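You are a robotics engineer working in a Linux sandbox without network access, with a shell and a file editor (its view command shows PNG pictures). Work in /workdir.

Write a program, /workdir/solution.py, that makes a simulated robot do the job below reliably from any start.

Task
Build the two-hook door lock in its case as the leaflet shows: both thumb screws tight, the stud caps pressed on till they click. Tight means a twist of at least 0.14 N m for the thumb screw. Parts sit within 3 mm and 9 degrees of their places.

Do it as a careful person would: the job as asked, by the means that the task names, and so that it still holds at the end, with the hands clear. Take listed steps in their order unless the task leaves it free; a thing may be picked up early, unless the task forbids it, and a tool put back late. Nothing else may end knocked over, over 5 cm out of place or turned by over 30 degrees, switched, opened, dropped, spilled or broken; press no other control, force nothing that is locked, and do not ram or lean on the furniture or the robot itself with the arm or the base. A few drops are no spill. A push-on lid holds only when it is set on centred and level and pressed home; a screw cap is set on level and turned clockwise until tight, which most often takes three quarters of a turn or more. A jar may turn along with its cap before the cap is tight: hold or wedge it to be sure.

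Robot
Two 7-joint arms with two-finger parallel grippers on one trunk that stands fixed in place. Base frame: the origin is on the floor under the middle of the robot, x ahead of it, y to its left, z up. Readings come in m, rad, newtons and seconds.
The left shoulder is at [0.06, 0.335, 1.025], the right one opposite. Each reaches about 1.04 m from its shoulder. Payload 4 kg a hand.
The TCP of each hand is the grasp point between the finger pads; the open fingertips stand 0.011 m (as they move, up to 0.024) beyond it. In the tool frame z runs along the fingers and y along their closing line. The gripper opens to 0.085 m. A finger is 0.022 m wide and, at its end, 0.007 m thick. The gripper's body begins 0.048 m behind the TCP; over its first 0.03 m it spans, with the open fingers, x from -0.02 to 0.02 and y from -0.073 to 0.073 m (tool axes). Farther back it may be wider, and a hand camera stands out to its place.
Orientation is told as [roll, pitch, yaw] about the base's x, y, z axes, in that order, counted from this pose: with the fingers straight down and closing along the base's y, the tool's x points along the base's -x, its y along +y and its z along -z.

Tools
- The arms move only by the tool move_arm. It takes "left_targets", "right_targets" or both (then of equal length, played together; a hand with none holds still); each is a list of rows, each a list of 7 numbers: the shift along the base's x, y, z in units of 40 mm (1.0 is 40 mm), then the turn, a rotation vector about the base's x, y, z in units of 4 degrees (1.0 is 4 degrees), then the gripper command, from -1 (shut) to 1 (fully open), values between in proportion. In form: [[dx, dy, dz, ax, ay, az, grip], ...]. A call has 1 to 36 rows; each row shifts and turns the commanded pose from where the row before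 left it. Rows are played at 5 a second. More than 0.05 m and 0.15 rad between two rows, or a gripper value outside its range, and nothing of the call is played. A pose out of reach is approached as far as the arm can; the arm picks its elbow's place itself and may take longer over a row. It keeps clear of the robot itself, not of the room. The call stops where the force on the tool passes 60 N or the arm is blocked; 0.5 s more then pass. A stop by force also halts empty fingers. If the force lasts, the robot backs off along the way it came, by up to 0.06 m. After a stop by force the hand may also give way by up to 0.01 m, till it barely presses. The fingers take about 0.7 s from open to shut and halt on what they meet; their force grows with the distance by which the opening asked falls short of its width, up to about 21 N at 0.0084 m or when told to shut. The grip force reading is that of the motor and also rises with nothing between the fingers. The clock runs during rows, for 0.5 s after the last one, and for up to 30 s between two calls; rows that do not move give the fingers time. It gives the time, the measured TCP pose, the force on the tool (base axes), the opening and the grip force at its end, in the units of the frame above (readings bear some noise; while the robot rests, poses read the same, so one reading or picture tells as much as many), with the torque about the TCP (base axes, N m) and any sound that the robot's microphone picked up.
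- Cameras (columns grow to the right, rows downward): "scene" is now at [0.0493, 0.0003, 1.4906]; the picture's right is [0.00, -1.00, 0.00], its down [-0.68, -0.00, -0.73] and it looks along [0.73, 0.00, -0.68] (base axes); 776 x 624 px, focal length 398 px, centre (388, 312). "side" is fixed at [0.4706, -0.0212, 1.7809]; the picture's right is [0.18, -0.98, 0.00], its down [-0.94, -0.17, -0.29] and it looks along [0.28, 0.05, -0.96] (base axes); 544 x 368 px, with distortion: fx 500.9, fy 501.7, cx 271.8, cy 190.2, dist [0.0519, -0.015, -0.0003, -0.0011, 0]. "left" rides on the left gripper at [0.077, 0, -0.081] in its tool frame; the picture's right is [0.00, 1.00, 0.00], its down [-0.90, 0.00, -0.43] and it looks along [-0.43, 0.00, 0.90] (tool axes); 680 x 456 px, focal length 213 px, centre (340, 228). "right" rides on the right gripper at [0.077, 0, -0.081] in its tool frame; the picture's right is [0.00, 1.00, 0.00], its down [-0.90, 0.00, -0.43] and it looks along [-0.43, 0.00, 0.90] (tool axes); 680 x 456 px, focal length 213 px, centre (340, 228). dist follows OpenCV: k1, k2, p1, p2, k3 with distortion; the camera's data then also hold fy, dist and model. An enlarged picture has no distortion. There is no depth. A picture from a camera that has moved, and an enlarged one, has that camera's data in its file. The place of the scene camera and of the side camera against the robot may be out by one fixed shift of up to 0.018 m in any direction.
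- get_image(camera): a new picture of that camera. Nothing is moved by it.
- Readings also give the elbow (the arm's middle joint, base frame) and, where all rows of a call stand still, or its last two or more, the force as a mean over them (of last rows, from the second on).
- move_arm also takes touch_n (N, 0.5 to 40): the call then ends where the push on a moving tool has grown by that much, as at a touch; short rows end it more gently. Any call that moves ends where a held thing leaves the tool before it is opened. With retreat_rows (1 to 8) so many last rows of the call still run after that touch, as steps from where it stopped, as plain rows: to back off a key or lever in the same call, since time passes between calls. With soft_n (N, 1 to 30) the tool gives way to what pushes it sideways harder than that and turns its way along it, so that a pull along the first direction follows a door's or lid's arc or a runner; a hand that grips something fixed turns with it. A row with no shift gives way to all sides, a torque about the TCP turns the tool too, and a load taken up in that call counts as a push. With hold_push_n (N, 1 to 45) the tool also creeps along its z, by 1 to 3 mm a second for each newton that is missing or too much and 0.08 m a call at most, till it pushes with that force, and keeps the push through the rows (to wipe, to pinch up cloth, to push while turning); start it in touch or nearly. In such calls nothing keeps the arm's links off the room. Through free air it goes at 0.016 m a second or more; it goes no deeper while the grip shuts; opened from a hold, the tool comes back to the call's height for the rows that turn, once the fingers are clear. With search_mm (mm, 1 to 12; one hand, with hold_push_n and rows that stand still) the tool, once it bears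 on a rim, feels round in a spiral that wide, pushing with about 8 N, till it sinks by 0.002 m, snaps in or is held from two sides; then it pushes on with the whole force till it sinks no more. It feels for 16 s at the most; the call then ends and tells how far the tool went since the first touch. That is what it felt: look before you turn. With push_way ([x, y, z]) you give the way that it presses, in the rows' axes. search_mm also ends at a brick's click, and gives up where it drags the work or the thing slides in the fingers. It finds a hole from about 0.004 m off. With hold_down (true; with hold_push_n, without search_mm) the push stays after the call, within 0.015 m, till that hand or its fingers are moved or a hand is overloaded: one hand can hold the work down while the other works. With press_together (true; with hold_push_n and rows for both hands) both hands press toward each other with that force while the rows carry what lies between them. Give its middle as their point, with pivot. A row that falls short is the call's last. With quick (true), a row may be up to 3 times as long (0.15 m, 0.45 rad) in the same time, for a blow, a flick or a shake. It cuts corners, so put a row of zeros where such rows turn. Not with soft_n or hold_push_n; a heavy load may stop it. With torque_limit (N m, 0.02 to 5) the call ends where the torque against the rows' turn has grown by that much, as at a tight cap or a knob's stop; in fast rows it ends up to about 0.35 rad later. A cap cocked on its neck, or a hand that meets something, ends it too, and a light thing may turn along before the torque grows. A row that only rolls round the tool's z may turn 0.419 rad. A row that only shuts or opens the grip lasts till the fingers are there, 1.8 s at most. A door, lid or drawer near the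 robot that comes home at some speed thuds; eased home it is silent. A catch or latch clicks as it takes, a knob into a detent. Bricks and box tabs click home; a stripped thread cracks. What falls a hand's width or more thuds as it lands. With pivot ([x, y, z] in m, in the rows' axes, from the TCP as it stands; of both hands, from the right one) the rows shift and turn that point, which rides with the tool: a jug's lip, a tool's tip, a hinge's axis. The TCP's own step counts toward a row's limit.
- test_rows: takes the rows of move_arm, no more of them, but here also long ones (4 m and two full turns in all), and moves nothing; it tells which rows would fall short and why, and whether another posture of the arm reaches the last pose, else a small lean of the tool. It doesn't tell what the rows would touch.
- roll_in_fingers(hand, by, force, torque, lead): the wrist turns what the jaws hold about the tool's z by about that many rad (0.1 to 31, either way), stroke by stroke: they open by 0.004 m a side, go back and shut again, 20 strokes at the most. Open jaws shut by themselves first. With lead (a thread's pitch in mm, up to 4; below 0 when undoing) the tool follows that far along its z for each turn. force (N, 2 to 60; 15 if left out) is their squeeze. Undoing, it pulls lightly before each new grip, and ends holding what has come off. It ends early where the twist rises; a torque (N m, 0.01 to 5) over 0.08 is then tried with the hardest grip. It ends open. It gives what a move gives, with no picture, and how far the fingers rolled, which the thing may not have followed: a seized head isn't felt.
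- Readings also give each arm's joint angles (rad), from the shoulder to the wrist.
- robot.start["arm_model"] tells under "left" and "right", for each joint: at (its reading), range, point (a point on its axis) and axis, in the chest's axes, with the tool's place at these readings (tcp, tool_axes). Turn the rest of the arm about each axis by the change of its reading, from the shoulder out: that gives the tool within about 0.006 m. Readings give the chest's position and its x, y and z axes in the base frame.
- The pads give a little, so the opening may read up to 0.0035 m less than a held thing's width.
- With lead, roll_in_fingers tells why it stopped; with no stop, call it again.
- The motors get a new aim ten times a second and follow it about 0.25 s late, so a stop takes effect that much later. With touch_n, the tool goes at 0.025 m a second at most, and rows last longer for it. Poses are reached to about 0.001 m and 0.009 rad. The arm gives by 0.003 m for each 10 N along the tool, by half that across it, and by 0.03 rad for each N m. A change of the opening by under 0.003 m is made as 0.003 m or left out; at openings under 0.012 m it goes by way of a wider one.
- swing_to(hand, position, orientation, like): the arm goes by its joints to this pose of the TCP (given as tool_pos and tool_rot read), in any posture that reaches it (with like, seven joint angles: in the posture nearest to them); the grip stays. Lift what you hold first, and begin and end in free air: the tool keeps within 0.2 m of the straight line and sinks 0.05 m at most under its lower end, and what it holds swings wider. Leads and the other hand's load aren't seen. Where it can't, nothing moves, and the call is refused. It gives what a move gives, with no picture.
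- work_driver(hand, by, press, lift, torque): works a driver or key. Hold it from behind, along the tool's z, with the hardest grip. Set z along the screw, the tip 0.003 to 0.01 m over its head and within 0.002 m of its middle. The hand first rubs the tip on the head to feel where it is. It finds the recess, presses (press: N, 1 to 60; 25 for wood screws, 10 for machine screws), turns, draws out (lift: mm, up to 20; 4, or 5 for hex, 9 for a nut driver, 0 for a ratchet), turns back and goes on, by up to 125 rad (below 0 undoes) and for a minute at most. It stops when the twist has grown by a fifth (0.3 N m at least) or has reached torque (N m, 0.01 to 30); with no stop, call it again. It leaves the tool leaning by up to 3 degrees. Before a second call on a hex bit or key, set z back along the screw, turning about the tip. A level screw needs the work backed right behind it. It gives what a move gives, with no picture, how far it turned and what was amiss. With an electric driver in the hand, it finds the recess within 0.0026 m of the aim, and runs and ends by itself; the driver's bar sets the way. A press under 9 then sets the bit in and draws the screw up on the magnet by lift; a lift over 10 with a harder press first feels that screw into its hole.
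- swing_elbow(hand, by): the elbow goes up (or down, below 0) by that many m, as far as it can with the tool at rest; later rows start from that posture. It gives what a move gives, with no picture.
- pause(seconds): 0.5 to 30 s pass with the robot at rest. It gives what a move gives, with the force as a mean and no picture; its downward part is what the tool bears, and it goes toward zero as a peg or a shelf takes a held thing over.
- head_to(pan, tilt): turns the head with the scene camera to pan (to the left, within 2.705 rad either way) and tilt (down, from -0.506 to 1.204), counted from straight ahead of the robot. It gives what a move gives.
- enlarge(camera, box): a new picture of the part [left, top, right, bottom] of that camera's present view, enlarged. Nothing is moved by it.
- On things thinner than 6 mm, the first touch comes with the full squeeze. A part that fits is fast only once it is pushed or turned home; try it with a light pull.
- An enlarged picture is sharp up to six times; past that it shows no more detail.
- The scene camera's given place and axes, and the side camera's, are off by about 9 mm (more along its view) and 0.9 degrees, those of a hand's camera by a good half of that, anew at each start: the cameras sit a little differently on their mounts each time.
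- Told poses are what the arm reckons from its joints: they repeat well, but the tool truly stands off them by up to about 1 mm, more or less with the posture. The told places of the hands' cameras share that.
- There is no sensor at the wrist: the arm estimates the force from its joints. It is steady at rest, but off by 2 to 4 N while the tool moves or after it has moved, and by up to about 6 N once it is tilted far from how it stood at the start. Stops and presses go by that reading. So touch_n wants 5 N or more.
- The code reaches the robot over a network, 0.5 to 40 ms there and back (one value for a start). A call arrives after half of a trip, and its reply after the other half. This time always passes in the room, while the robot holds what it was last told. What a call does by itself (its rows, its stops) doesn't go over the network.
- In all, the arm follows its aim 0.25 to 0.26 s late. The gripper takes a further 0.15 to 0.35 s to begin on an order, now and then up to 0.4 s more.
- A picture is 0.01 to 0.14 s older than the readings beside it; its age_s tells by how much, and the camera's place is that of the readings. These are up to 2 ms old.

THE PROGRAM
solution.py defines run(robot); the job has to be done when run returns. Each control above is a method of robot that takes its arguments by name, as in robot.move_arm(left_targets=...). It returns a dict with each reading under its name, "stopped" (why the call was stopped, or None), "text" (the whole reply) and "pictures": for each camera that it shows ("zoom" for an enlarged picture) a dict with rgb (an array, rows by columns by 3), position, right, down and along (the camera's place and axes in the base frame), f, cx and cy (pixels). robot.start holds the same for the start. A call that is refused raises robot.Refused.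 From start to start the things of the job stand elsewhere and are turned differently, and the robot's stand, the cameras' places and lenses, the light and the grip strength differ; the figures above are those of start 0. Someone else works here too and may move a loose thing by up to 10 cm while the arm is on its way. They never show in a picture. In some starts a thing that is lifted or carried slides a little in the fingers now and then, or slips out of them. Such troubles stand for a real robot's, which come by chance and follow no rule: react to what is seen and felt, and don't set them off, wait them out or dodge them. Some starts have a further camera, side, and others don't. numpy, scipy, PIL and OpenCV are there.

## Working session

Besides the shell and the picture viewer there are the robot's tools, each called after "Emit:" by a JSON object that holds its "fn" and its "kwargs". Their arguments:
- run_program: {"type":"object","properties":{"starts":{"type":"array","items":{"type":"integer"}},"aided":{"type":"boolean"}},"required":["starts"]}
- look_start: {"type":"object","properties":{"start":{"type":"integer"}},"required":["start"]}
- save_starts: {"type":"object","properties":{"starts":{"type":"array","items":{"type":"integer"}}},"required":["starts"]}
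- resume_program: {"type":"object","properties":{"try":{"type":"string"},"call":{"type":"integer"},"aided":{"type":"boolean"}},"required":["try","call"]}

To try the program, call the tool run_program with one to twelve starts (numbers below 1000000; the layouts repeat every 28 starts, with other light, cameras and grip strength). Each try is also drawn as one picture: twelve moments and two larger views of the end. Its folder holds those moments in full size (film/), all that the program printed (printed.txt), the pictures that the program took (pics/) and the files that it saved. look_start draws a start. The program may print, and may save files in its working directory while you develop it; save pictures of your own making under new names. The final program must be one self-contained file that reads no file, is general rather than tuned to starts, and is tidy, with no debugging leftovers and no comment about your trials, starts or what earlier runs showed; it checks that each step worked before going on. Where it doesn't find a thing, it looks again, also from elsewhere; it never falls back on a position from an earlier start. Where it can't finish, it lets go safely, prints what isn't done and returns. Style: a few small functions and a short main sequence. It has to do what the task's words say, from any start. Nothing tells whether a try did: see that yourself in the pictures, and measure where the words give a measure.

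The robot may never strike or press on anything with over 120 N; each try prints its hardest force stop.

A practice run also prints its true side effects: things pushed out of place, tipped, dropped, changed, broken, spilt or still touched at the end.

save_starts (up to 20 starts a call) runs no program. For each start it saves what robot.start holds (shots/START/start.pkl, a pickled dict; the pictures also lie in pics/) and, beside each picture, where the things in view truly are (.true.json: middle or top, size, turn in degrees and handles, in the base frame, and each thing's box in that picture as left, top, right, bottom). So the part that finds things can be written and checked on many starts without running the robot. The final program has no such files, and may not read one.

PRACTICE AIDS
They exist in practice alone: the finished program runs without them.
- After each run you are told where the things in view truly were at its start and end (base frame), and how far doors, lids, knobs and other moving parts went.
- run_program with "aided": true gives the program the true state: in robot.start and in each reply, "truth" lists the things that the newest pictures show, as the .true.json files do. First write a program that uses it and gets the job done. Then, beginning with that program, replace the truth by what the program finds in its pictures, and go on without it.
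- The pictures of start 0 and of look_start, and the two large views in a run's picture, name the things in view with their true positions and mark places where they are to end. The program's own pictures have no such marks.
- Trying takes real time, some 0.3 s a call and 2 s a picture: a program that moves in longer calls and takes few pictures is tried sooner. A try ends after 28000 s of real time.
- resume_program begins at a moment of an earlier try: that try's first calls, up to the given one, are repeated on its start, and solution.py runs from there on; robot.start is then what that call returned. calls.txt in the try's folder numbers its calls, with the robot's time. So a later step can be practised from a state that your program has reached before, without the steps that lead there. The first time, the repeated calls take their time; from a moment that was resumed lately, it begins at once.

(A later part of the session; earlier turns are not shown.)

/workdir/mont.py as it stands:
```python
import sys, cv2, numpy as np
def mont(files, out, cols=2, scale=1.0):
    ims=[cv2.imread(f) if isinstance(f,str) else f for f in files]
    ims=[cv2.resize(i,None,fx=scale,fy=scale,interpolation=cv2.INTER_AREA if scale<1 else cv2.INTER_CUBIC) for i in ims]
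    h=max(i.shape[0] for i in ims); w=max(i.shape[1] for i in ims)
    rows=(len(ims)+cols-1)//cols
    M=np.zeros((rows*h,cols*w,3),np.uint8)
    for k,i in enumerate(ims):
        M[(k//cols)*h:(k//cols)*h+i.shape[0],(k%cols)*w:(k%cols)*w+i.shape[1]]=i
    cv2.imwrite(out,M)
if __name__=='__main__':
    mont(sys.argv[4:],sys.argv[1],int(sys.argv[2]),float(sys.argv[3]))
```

View /workdir/tmp/a.png

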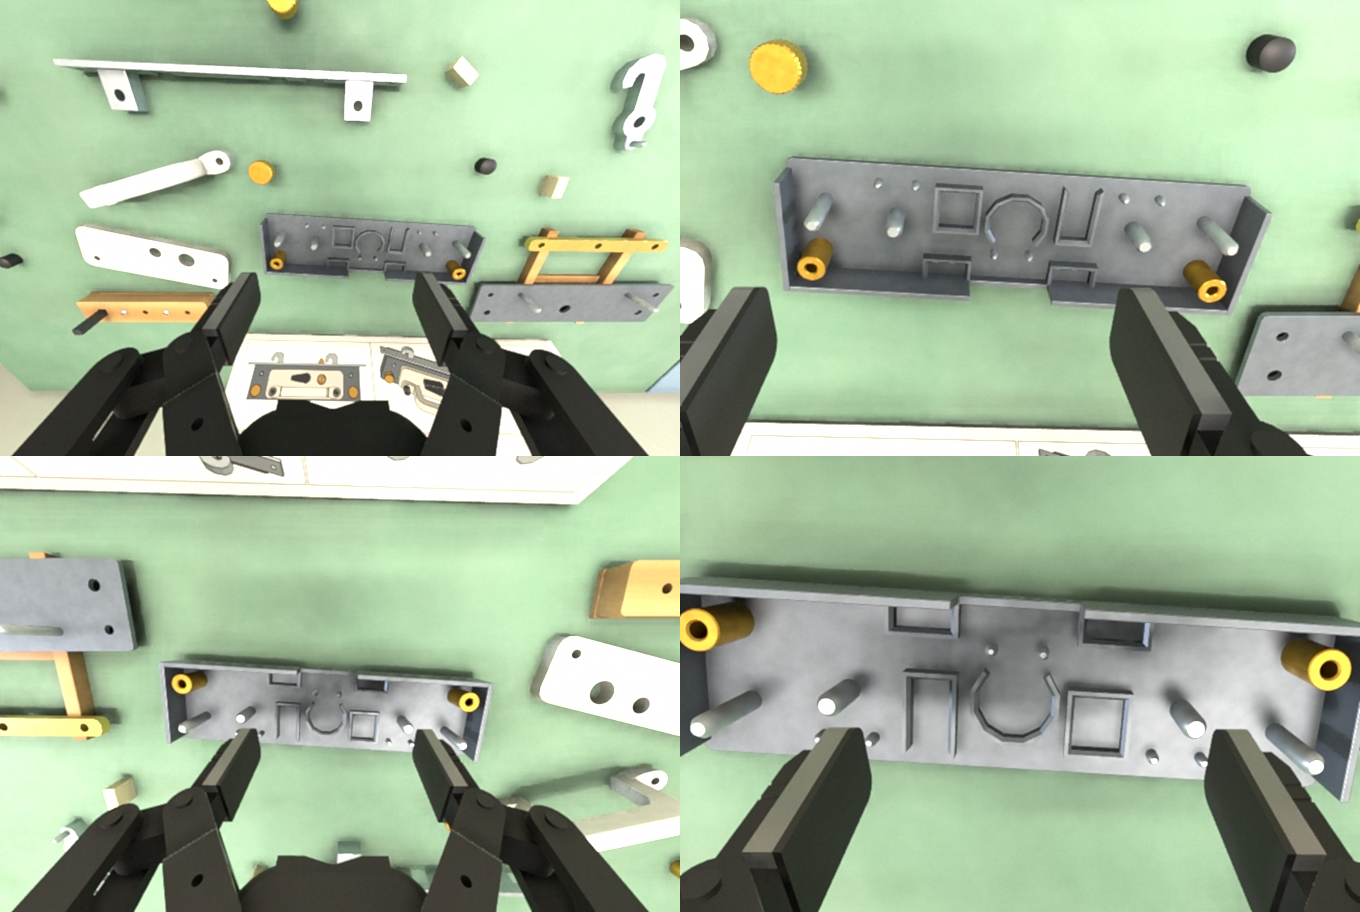

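View /workdir/tmp/b.png

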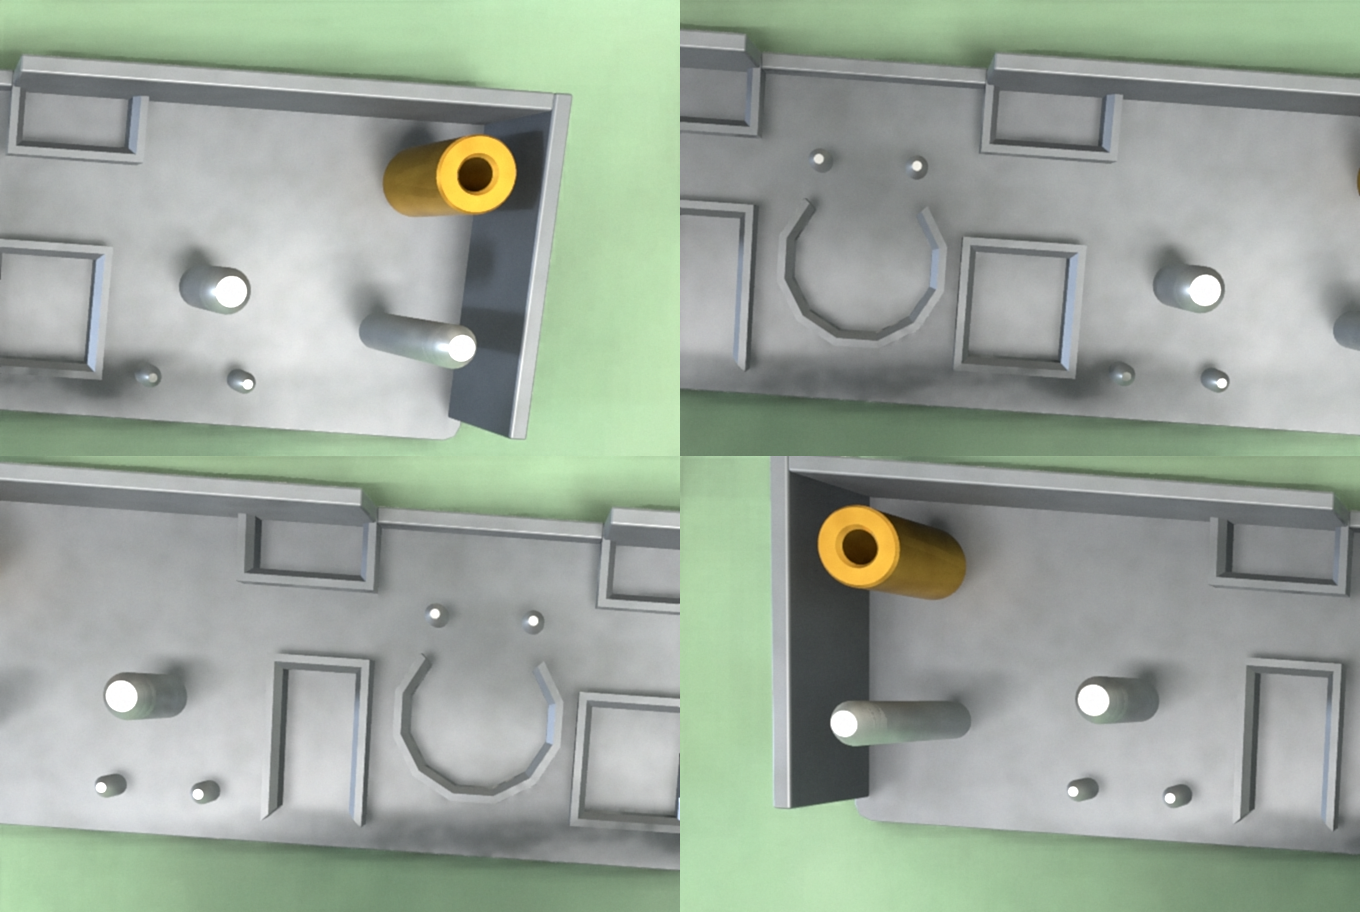

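View /workdir/tmp/c.png

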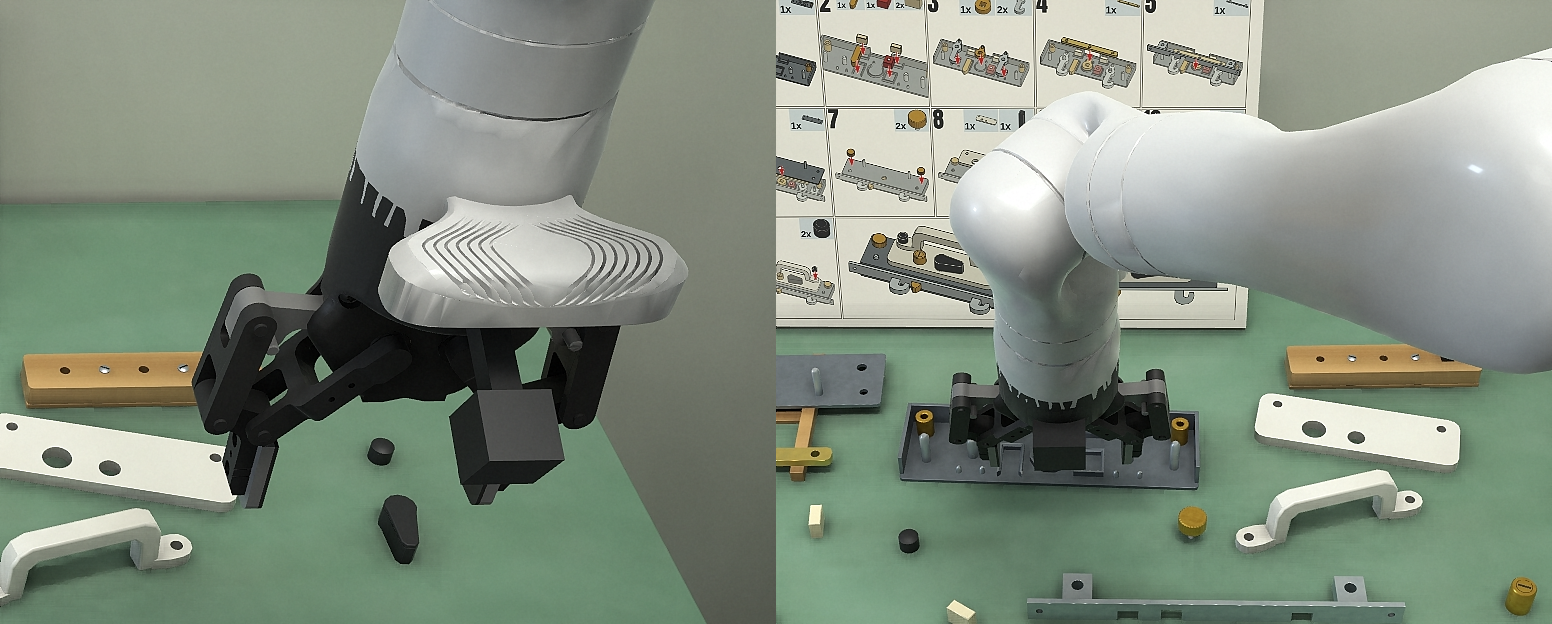

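```bash
cd /workdir; cat > dev/exlib.py <<'EOF'
import numpy as np, time, pickle, os, sys
from scipy.spatial.transform import Rotation as Rot
R0=np.diag([-1.,1,-1])
CAM=np.array([.077,0,-.081])
def rz(a): return Rot.from_euler('z',a,degrees=True).as_matrix()
def tool(yaw,lean=(0,0)): return Rot.from_rotvec([lean[1],-lean[0],0],degrees=True).as_matrix()@rz(yaw)@R0
def dirv(a): return np.array([np.cos(np.radians(a)),np.sin(np.radians(a))])
LOG=[]
class H:
    def __init__(s,robot,side):
        s.r=robot; s.side=side; s.grip=1.0; s.upd(robot.start); s.yaw=0; s.lean=np.zeros(2)
        s.sgn=1 if side=='left' else -1; s.sh=np.array([.06,.335*s.sgn,1.025])
    def upd(s,r):
        s.last=r
        s.p=np.array(r[s.side+'_tool_pos']); s.R=Rot.from_euler('xyz',r[s.side+'_tool_rot']).as_matrix()@R0
        s.q=np.array(r[s.side+'_joint angles']); s.f=np.array(r[s.side+'_force']); s.open=r[s.side+'_opening']
    def rows(s,rows,**k):
        r=s.r.move_arm(**{s.side+'_targets':[list(map(float,x)) for x in rows]},**k); s.upd(r)
        if r['stopped']: print('STOP',r['stopped'])
        return r
    def az(s,p): return np.degrees(np.arctan2(p[1]-s.sh[1],p[0]-s.sh[0]))
    def reach(s,p,R): return np.linalg.norm(p-R[:,2]*.3095-s.sh)
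    def go(s,p,yaw=None,lean=None,grip=None,step=0.04,**k):
        yaw=s.yaw if yaw is None else yaw; lean=s.lean if lean is None else np.array(lean,float)
        if grip is not None: s.grip=grip
        p=np.array(p,float)
        n=int(max(1,np.ceil(np.linalg.norm(p-s.p)/step),np.ceil(np.hypot(yaw-s.yaw,np.linalg.norm(lean-s.lean))/7.5)))
        rows=[];Rp=s.R
        for i in range(1,n+1):
            R=tool(s.yaw+(yaw-s.yaw)*i/n,s.lean+(lean-s.lean)*i/n)
            rows.append([*((p-s.p)/n/0.04),*(Rot.from_matrix(R@Rp.T).as_rotvec(degrees=True)/4),s.grip]); Rp=R
        for i in range(0,n,36): r=s.rows(rows[i:i+36],**k)
        s.yaw,s.lean=yaw,lean
        print(s.side,'go',p.round(3),round(yaw),lean.round(),'err mm',((s.p-p)*1e3).round(1),'deg',Rot.from_matrix(s.R@tool(yaw,lean).T).as_rotvec(degrees=True).round(2),'q',s.q,'t',r['time_s'])
        return r
    def campos(s,c,yaw,lean=(0,0)):
        return s.go(np.array(c)-tool(yaw,lean)@CAM,yaw,lean)
    def cam(s):
        c=s.p+s.R@CAM; a=np.radians(25.5)
        return c,np.array([s.R@[0,1,0],s.R@[-np.cos(a),0,-np.sin(a)],s.R@[-np.sin(a),0,np.cos(a)]])
    def shot(s,tag,P=None,zoom=1,box=None):
        if box is not None: pic=s.r.enlarge(camera=s.side,box=box)['pictures']['zoom']
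        elif P is None: pic=s.r.get_image(camera=s.side)['pictures'][s.side]
        else:
            c,M=s.cam(); v=M@(np.array(P)-c); u=213.1*v[:2]/v[2]+[340,228]
            h=np.array([340,228])/zoom; u=np.clip(u,h,np.array([680,456])-h)
            pic=s.r.enlarge(camera=s.side,box=[int(round(x)) for x in (*(u-h),*(u+h))])['pictures']['zoom']
        LOG.append(dict(tag=tag,side=s.side,p=s.p.copy(),R=s.R.copy(),q=s.q.copy(),open=s.open,pic=pic))
        return pic
def dump(): pickle.dump(LOG,open('log.pkl','wb'))
EOF
cat > dev/ex2.py <<'EOF'
def fingers(h):
    for g in (1,0,-1,1):
        h.grip=g; h.rows([[0,0,0,0,0,0,g]]); h.rows([[0,0,0,0,0,0,g]]*2)
        print('open',h.open,h.last[h.side+'_grasp_force'])
        h.shot('fing_full')
        if g==1: h.shot('fing',box=[175,260,311,351]); h.shot('fing',box=[370,260,506,351]); h.shot('fing',box=[170,228,510,456])
        else: h.shot('fing',box=[255,265,425,379])
def views(h,name,P,size,flip):
    P=np.array(P); az=h.az(P)
    V=[(60,.11),(180,0.),(180,.10),(300,.11)]
    for psi,off in (V[::-1] if flip else V):
        yaw=az+h.sgn*psi
        c=P+[*(-off*dirv(yaw)),.175 if off==0 else .15]
        if c[0]>.88: continue
        for l in range(0,45,3):
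            lean=l*dirv(az); R=tool(yaw,lean); p=c-R@CAM
            if h.reach(p,R)<.715: break
        else: continue
        p[2]=max(p[2],.815)
        h.go(p,yaw,lean)
        h.shot('full')
        d=np.linalg.norm(c-P)
        if size<.1: h.shot(name,P,min(6,456/(213*(size+.025)/d)))
        else:
            h.shot(name,P,min(6,600/(213*(size+.025)/d)))
            for k in ((-1,0,1) if off==0 else (-1,1)): h.shot(name,P+[0,k*size*.36,0],4.5)
def run(robot):
    L,R=H(robot,'left'),H(robot,'right')
    R.go([.45,-.45,1.0],-90)
    L.go([.6,.3,.88],90)
    fingers(L)
    left=[('hub',(.541,.234,.748),.035),('hook',(.619,.213,.748),.07),('guide',(.683,.174,.748),.02),('bar',(.743,.239,.753),.14),('cover',(.825,.248,.755),.22),('hook',(.707,.395,.748),.07),('detent',(.564,.411,.747),.02),('plunger',(.586,.359,.745),.042),('guide',(.598,.067,.748),.02)]
    for i,(n,P,s) in enumerate(left): views(L,n,P,s,i%2)
    L.go([.5,.3,.95],180,(0,0)); L.go([.45,.45,1.0])
    R.go([.62,-.42,.88],-90)
    fingers(R)
    right=[('cyl',(.604,-.307,.751),.022),('lever',(.705,-.384,.748),.04),('cap',(.775,-.385,.745),.03),('spindle',(.835,-.305,.765),.05),('back',(.767,-.224,.744),.152),('handle',(.679,-.191,.761),.142),('screw',(.68,-.105,.75),.03),('case',(.752,.008,.75),.22),('face',(.612,-.102,.749),.25),('screw',(.545,-.05,.75),.03)]
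    for i,(n,P,s) in enumerate(right): views(R,n,P,s,i%2)
    # the gripper from outside
    R.go([.5,-.1,1.0],-180,(0,0))
    robot.head_to(pan=-0.1,tilt=0.75)
    for y in (-180,-90):
        R.go([.5,-.1,1.1],y)
        LOG.append(dict(tag='grip',p=R.p.copy(),R=R.R.copy(),pic=robot.enlarge(camera='scene',box=[270,130,570,370])['pictures']['zoom']))
    dump()
EOF
cat dev/exlib.py dev/ex2.py > solution.py
```

```text
(no output)
```

Emit:
{"fn": "run_program", "kwargs": {"starts": [0]}}

```text
start 0: the program ran to its end; ended at 242 s after 325 calls; force stops 0; side effects: none; picture: runs/004_start0/film.png
truly, at the start (base frame, m): lock case middle [0.752, 0.008, 0.754], turned -94.0 degrees; lock hook middle [0.619, 0.213, 0.748], turned -76.0 degrees; guide block middle [0.598, 0.067, 0.748], turned 54.0 degrees; lock hook middle [0.707, 0.395, 0.748], turned 4.0 degrees; guide block middle [0.683, 0.174, 0.748], turned -177.0 degrees; drive hub middle [0.541, 0.234, 0.748], turned 137.0 degrees; strike plunger middle [0.586, 0.359, 0.745], turned 170.0 degrees; detent block middle [0.564, 0.411, 0.747], turned -107.0 degrees; drive bar middle [0.743, 0.239, 0.753], turned -90.0 degrees; faceplate middle [0.612, -0.102, 0.749], turned -92.0 degrees; lock cover middle [0.825, 0.248, 0.764], turned 90.0 degrees; square spindle middle [0.835, -0.305, 0.765], turned -90.0 degrees; backplate middle [0.767, -0.224, 0.744], turned -104.0 degrees; key cylinder middle [0.604, -0.307, 0.751], turned 158.0 degrees; thumb lever middle [0.705, -0.384, 0.748], turned 175.0 degrees; pull handle middle [0.679, -0.191, 0.761], turned 105.0 degrees
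truly, at the end (base frame, m): lock case middle [0.752, 0.008, 0.754], turned -94.0 degrees; lock hook middle [0.619, 0.213, 0.748], turned -76.0 degrees; guide block middle [0.598, 0.067, 0.748], turned 54.0 degrees; lock hook middle [0.707, 0.395, 0.748], turned 4.0 degrees; guide block middle [0.683, 0.174, 0.748], turned -177.0 degrees; drive hub middle [0.541, 0.234, 0.748], turned 137.0 degrees; strike plunger middle [0.586, 0.359, 0.745], turned 170.0 degrees; detent block middle [0.564, 0.411, 0.747], turned -107.0 degrees; drive bar middle [0.743, 0.239, 0.753], turned -90.0 degrees; faceplate middle [0.612, -0.102, 0.749], turned -92.0 degrees; lock cover middle [0.825, 0.248, 0.764], turned 90.0 degrees; square spindle middle [0.835, -0.305, 0.765], turned -90.0 degrees; backplate middle [0.74, -0.255, 0.744], turned -103.0 degrees; key cylinder middle [0.604, -0.307, 0.751], turned 158.0 degrees; thumb lever middle [0.705, -0.384, 0.748], turned 175.0 degrees; pull handle middle [0.679, -0.191, 0.761], turned 105.0 degrees
4] q [ 0.318  1.133 -0.115  0.688  0.115  1.328 -0.037] t 196.7
right go [ 0.674 -0.138  0.819] -280 [0. 0.] err mm [ 0.2 -1.3  1.3] deg [-0.15 -0.21 -0.37] q [ 0.424  1.005  0.305  0.984 -0.274  1.185 -1.899] t 200.4
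right go [ 0.768 -0.016  0.832] -274 [13.  7.] err mm [-0.2  0.6 -0.2] deg [-0.04  0.17  0.12] q [ 0.483  1.164  0.283  0.613 -0.304  1.129 -1.941] t 201.9
right go [0.808 0.036 0.815] -154 [22. 11.] err mm [ 0.4 -0.7  0.3] deg [ 0.   -0.01  0.25] q [ 0.443  1.244 -0.028  0.525  0.024  0.953  0.009] t 206.1
right go [ 0.683 -0.026  0.844] -154 [0. 0.] err mm [0.3 0.3 0.3] deg [ 0.33 -0.41 -0.49] q [ 0.443  1.133 -0.028  0.599  0.023  1.403 -0.007] t 207.5
right go [0.742 0.035 0.832] -34 [13.  7.] err mm [0.6 0.1 0.8] deg [-0.6  -0.37 -0.04] q [ 0.419  1.18  -0.319  0.604  0.354  1.126  1.939] t 211.6
right go [ 0.586 -0.082  0.818] -37 [0. 0.] err mm [-0.7 -0.4  0.2] deg [ 0.57 -0.29  0.33] q [ 0.257  0.887 -0.349  1.299  0.312  1.002  1.847] t 213.2
right go [ 0.541 -0.132  0.843] -157 [0. 0.] err mm [ 1.3  0.  -1.4] deg [ 0.11  0.04 -0.39] q [ 0.487  0.709  0.166  1.529 -0.138  0.916  0.117] t 217.0
right go [ 0.633 -0.093  0.818] -157 [0. 0.] err mm [ 0.2  0.8 -0.7] deg [-0.11  0.26  0.18] q [ 0.463  0.949  0.159  1.098 -0.145  1.11   0.099] t 218.2
right go [ 0.608 -0.135  0.818] -277 [0. 0.] err mm [-0.2 -1.4 -0.2] deg [-0.05 -0.4  -0.09] q [ 0.668  0.922  0.651  1.319 -0.576  1.082 -1.641] t 222.2
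right go [ 0.545 -0.083  0.819] -270 [0. 0.] err mm [ 0.1 -0.4 -0. ] deg [-0.29 -0.12 -0.03] q [ 0.831  0.853  0.649  1.47  -0.56   1.009 -1.611] t 223.4
right go [ 0.565 -0.038  0.819] -150 [0. 0.] err mm [-0.2  0.4  0.1] deg [-0.46 -0.34  0.36] q [ 0.593  0.859  0.126  1.29  -0.099  0.998  0.08 ] t 227.1
right go [ 0.479 -0.089  0.844] -150 [0. 0.] err mm [-0.6  0.2  0.4] deg [ 0.1   0.06 -0.21] q [ 0.593  0.632  0.112  1.674 -0.091  0.84   0.087] t 228.5
right go [ 0.516 -0.034  0.819] -30 [0. 0.] err mm [ 1.1 -0.8 -0.4] deg [-0.24 -0.19  0.17] q [ 0.337  0.834 -0.428  1.442  0.393  0.949  1.758] t 232.3
right go [ 0.5 -0.1  1. ] -180 [0. 0.] err mm [-0.4  0.4 -0.6] deg [ 0.17 -0.29 -0.21] q [ 0.606  0.478  0.201  1.388 -0.096  1.279 -0.403] t 237.1
right go [ 0.5 -0.1  1.1] -180 [0. 0.] err mm [-0.5  0.  -0.5] deg [-0.   -0.11 -0.09] q [ 0.595  0.443  0.201  1.119 -0.086  1.585 -0.415] t 239.3
right go [ 0.5 -0.1  1.1] -90 [0. 0.] err mm [-0.1 -0.4 -0.3] deg [-0.23 -0.23  0.39] q [ 0.403  0.452 -0.138  1.107  0.066  1.585  1.051] t 242.2
```

```bash
cd /workdir; d=$(ls -d runs/* | tail -1); grep -v " go " $d/printed.txt; python3 - <<'EOF'
import re,glob
d=sorted(glob.glob('runs/*'))[-1]
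import numpy as np
E=[]
for l in open(d+'/printed.txt'):
    m=re.search(r'err mm \[(.*?)\] deg \[(.*?)\]',l)
    if m:
        e=np.array((m.group(1)+' '+m.group(2)).split(),float); E.append(e)
        if abs(e).max()>1.5: print(l.strip())
print(np.median(np.abs(E),0),len(E))
EOF
```

```text
open 0.0852 0.0
open 0.0424 0.1
open 0.0 13.0
open 0.0852 0.1
open 0.0852 0.1
open 0.0428 0.1
open 0.0 17.0
open 0.0848 0.2
left go [0.73  0.397 0.817] 185 [0. 0.] err mm [ 0.4  1.7 -0.5] deg [ 0.3  -0.14  0.18] q [-0.091  1.089  0.037  0.784 -0.028  1.267  0.021] t 73.7
right go [ 0.691 -0.354  0.817] -64 [ 0. -0.] err mm [-0.6 -0.8  1.6] deg [-0.1   0.08  0.12] q [-0.211  1.011 -0.412  1.035  0.38   1.162  1.847] t 148.6
[0.4   0.4   0.5   0.16  0.175 0.16 ] 82
```

```bash
cd /workdir; cat > dev/show.py <<'EOF'
import pickle,sys,cv2,numpy as np
sys.path.insert(0,'/workdir')
from mont import mont
LOG=pickle.load(open('/workdir/runs/004_start0/log.pkl','rb'))
def ims(tags,crop=False):
    o=[]
    for i,l in enumerate(LOG):
        if l['tag'] in tags or i in tags:
            im=l['pic']['rgb'][:,:,::-1].copy()
            if crop: im=im[28:428,140:540].copy()
            cv2.putText(im,str(i),(5,20),0,.7,(0,0,255),2); o.append(im)
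    return o
EOF
python3 - <<'EOF'
import sys; sys.path.insert(0,'dev')
from show import *
print([(i,l['tag']) for i,l in enumerate(LOG) if l['tag']!='full'])
mont(ims(['hub','hook','guide','detent','plunger'],True)[:20],'tmp/a.png',5,0.9)
mont(ims(['grip']),'tmp/c.png',2,0.8)
EOF
```

```text
[(0, 'fing_full'), (1, 'fing'), (2, 'fing'), (3, 'fing'), (4, 'fing_full'), (5, 'fing'), (6, 'fing_full'), (7, 'fing'), (8, 'fing_full'), (9, 'fing'), (10, 'fing'), (11, 'fing'), (13, 'hub'), (15, 'hub'), (17, 'hub'), (19, 'hub'), (21, 'hook'), (23, 'hook'), (25, 'hook'), (27, 'hook'), (29, 'guide'), (31, 'guide'), (33, 'guide'), (35, 'guide'), (37, 'bar'), (38, 'bar'), (39, 'bar'), (41, 'bar'), (42, 'bar'), (43, 'bar'), (45, 'bar'), (46, 'bar'), (47, 'bar'), (48, 'bar'), (50, 'bar'), (51, 'bar'), (52, 'bar'), (54, 'cover'), (55, 'cover'), (56, 'cover'), (58, 'cover'), (59, 'cover'), (60, 'cover'), (61, 'cover'), (63, 'cover'), (64, 'cover'), (65, 'cover'), (67, 'hook'), (69, 'hook'), (71, 'hook'), (73, 'hook'), (75, 'detent'), (77, 'detent'), (79, 'detent'), (81, 'detent'), (83, 'plunger'), (85, 'plunger'), (87, 'plunger'), (89, 'plunger'), (91, 'guide'), (93, 'guide'), (95, 'guide'), (97, 'guide'), (98, 'fing_full'), (99, 'fing'), (100, 'fing'), (101, 'fing'), (102, 'fing_full'), (103, 'fing'), (104, 'fing_full'), (105, 'fing'), (106, 'fing_full'), (107, 'fing'), (108, 'fing'), (109, 'fing'), (111, 'cyl'), (113, 'cyl'), (115, 'cyl'), (117, 'cyl'), (119, 'lever'), (121, 'lever'), (123, 'lever'), (125, 'lever'), (127, 'cap'), (129, 'cap'), (131, 'cap'), (133, 'cap'), (135, 'spindle'), (137, 'spindle'), (139, 'spindle'), (141, 'back'), (142, 'back'), (143, 'back'), (145, 'back'), (146, 'back'), (147, 'back'), (148, 'back'), (150, 'back'), (151, 'back'), (152, 'back'), (154, 'back'),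 (155, 'back'), (156, 'back'), (158, 'handle'), (159, 'handle'), (160, 'handle'), (162, 'handle'), (163, 'handle'), (164, 'handle'), (166, 'handle'), (167, 'handle'), (168, 'handle'), (169, 'handle'), (171, 'handle'), (172, 'handle'), (173, 'handle'), (175, 'screw'), (177, 'screw'), (179, 'screw'), (181, 'screw'), (183, 'case'), (184, 'case'), (185, 'case'), (187, 'case'), (188, 'case'), (189, 'case'), (191, 'case'), (192, 'case'), (193, 'case'), (194, 'case'), (196, 'case'), (197, 'case'), (198, 'case'), (200, 'face'), (201, 'face'), (202, 'face'), (204, 'face'), (205, 'face'), (206, 'face'), (207, 'face'), (209, 'face'), (210, 'face'), (211, 'face'), (213, 'face'), (214, 'face'), (215, 'face'), (217, 'screw'), (219, 'screw'), (221, 'screw'), (223, 'screw'), (224, 'grip'), (225, 'grip')]
```

View /workdir/tmp/a.png

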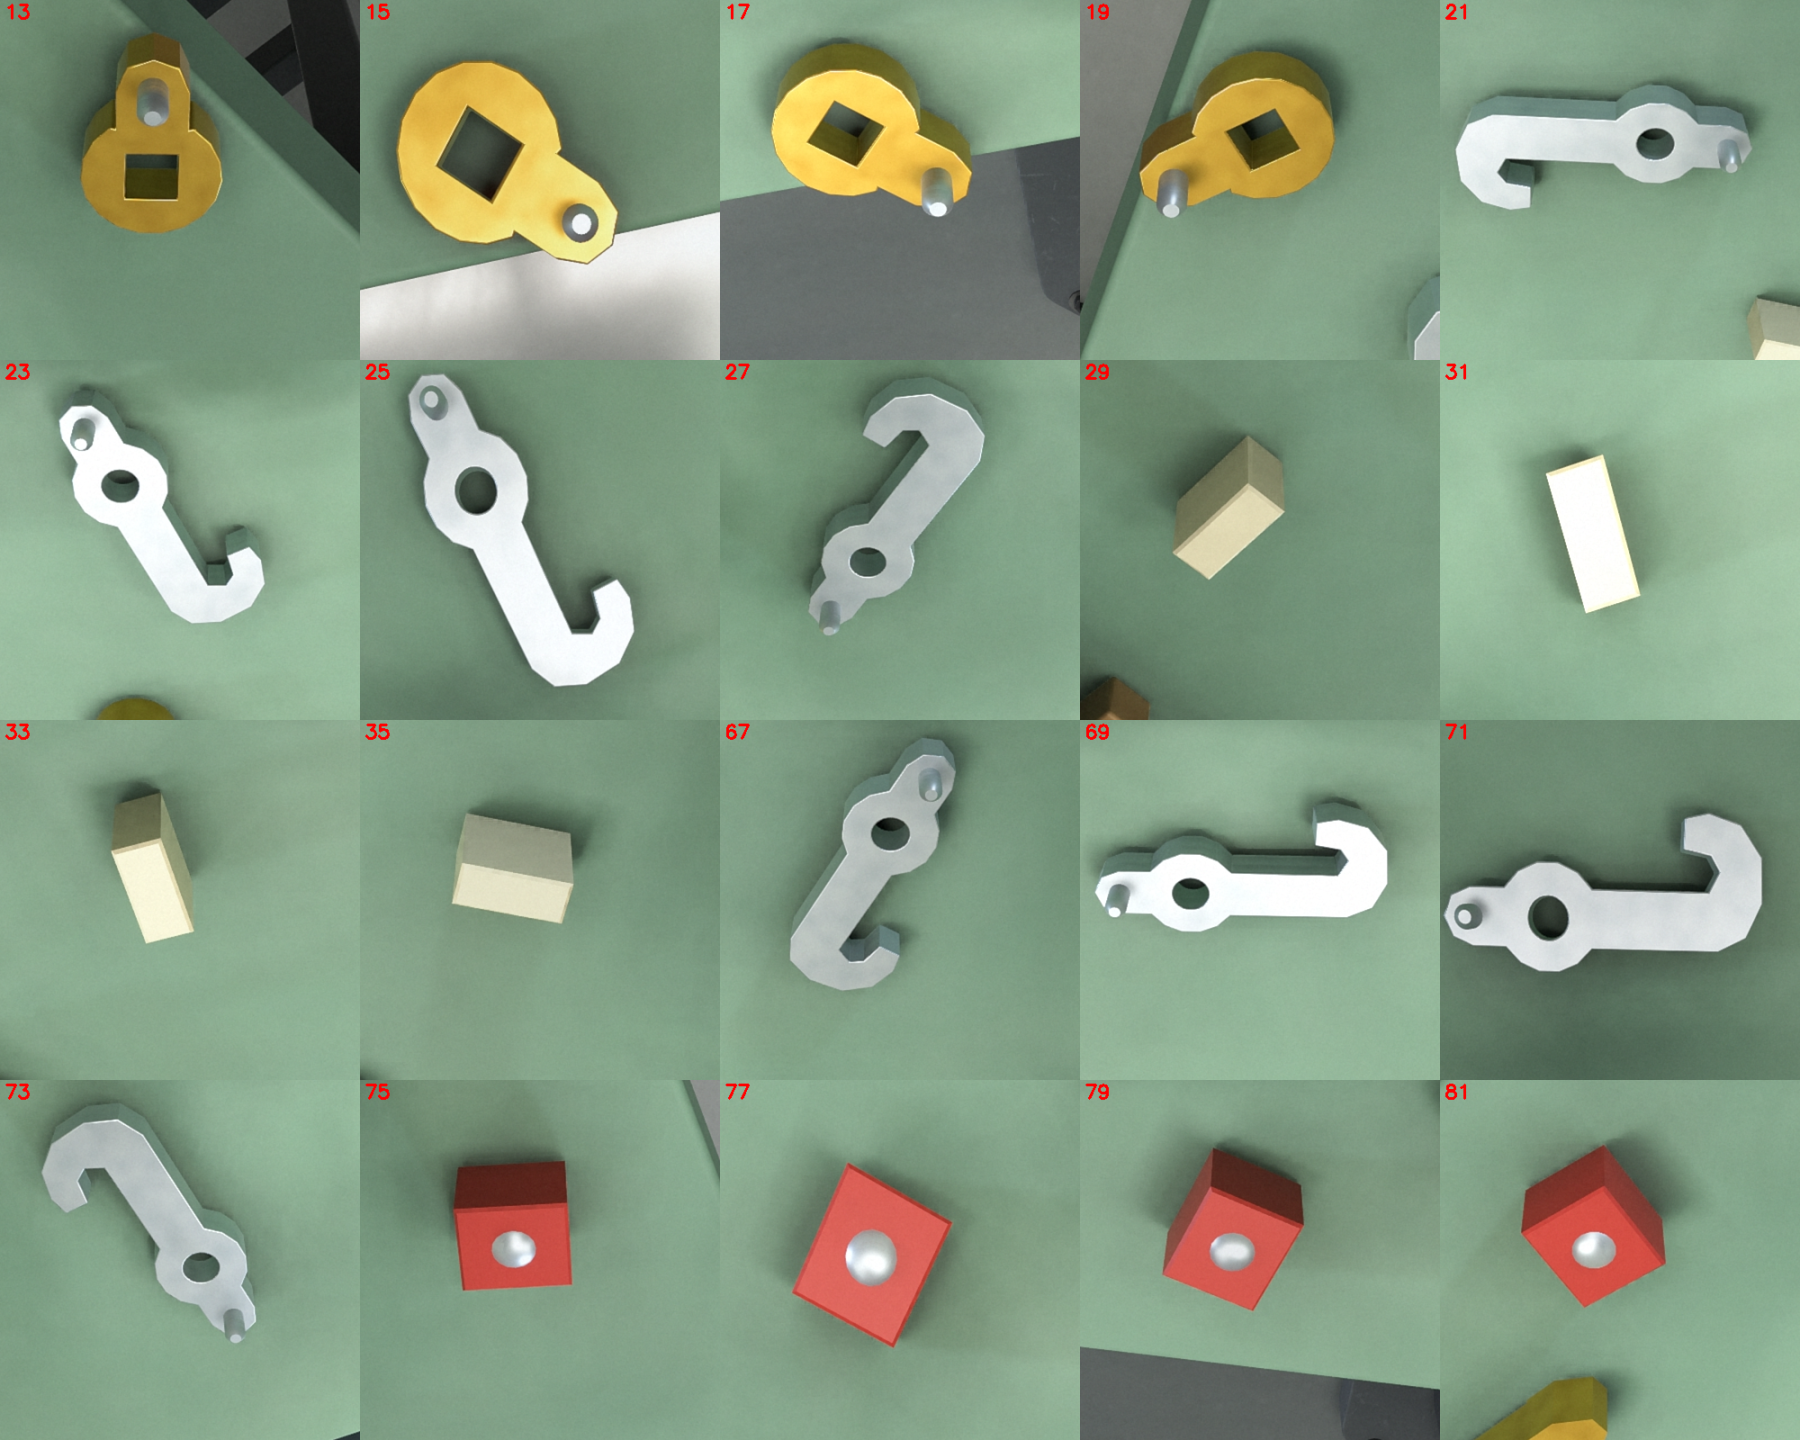

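View /workdir/tmp/c.png

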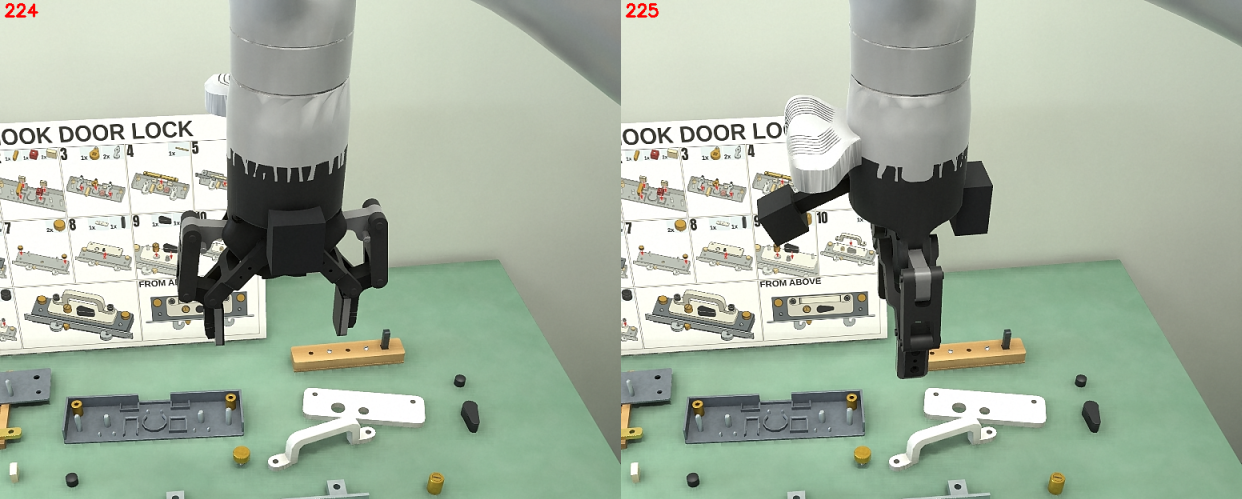

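```bash
cd /workdir; python3 - <<'EOF'
import sys; sys.path.insert(0,'dev')
from show import *
mont(ims([83,85,87,111,113,115,119,121,123,127,129,131,135,137,139,175,177,179,219,221],True),'tmp/a.png',5,0.8)
mont(ims([37,45,46,48,58,54,145,146,158,166,162,171,204,200,201,209]),'tmp/b.png',4,0.7)
mont(ims([0,1,3,5,7,101]),'tmp/c.png',3,0.8)
EOF
```

```text
(no output)
```

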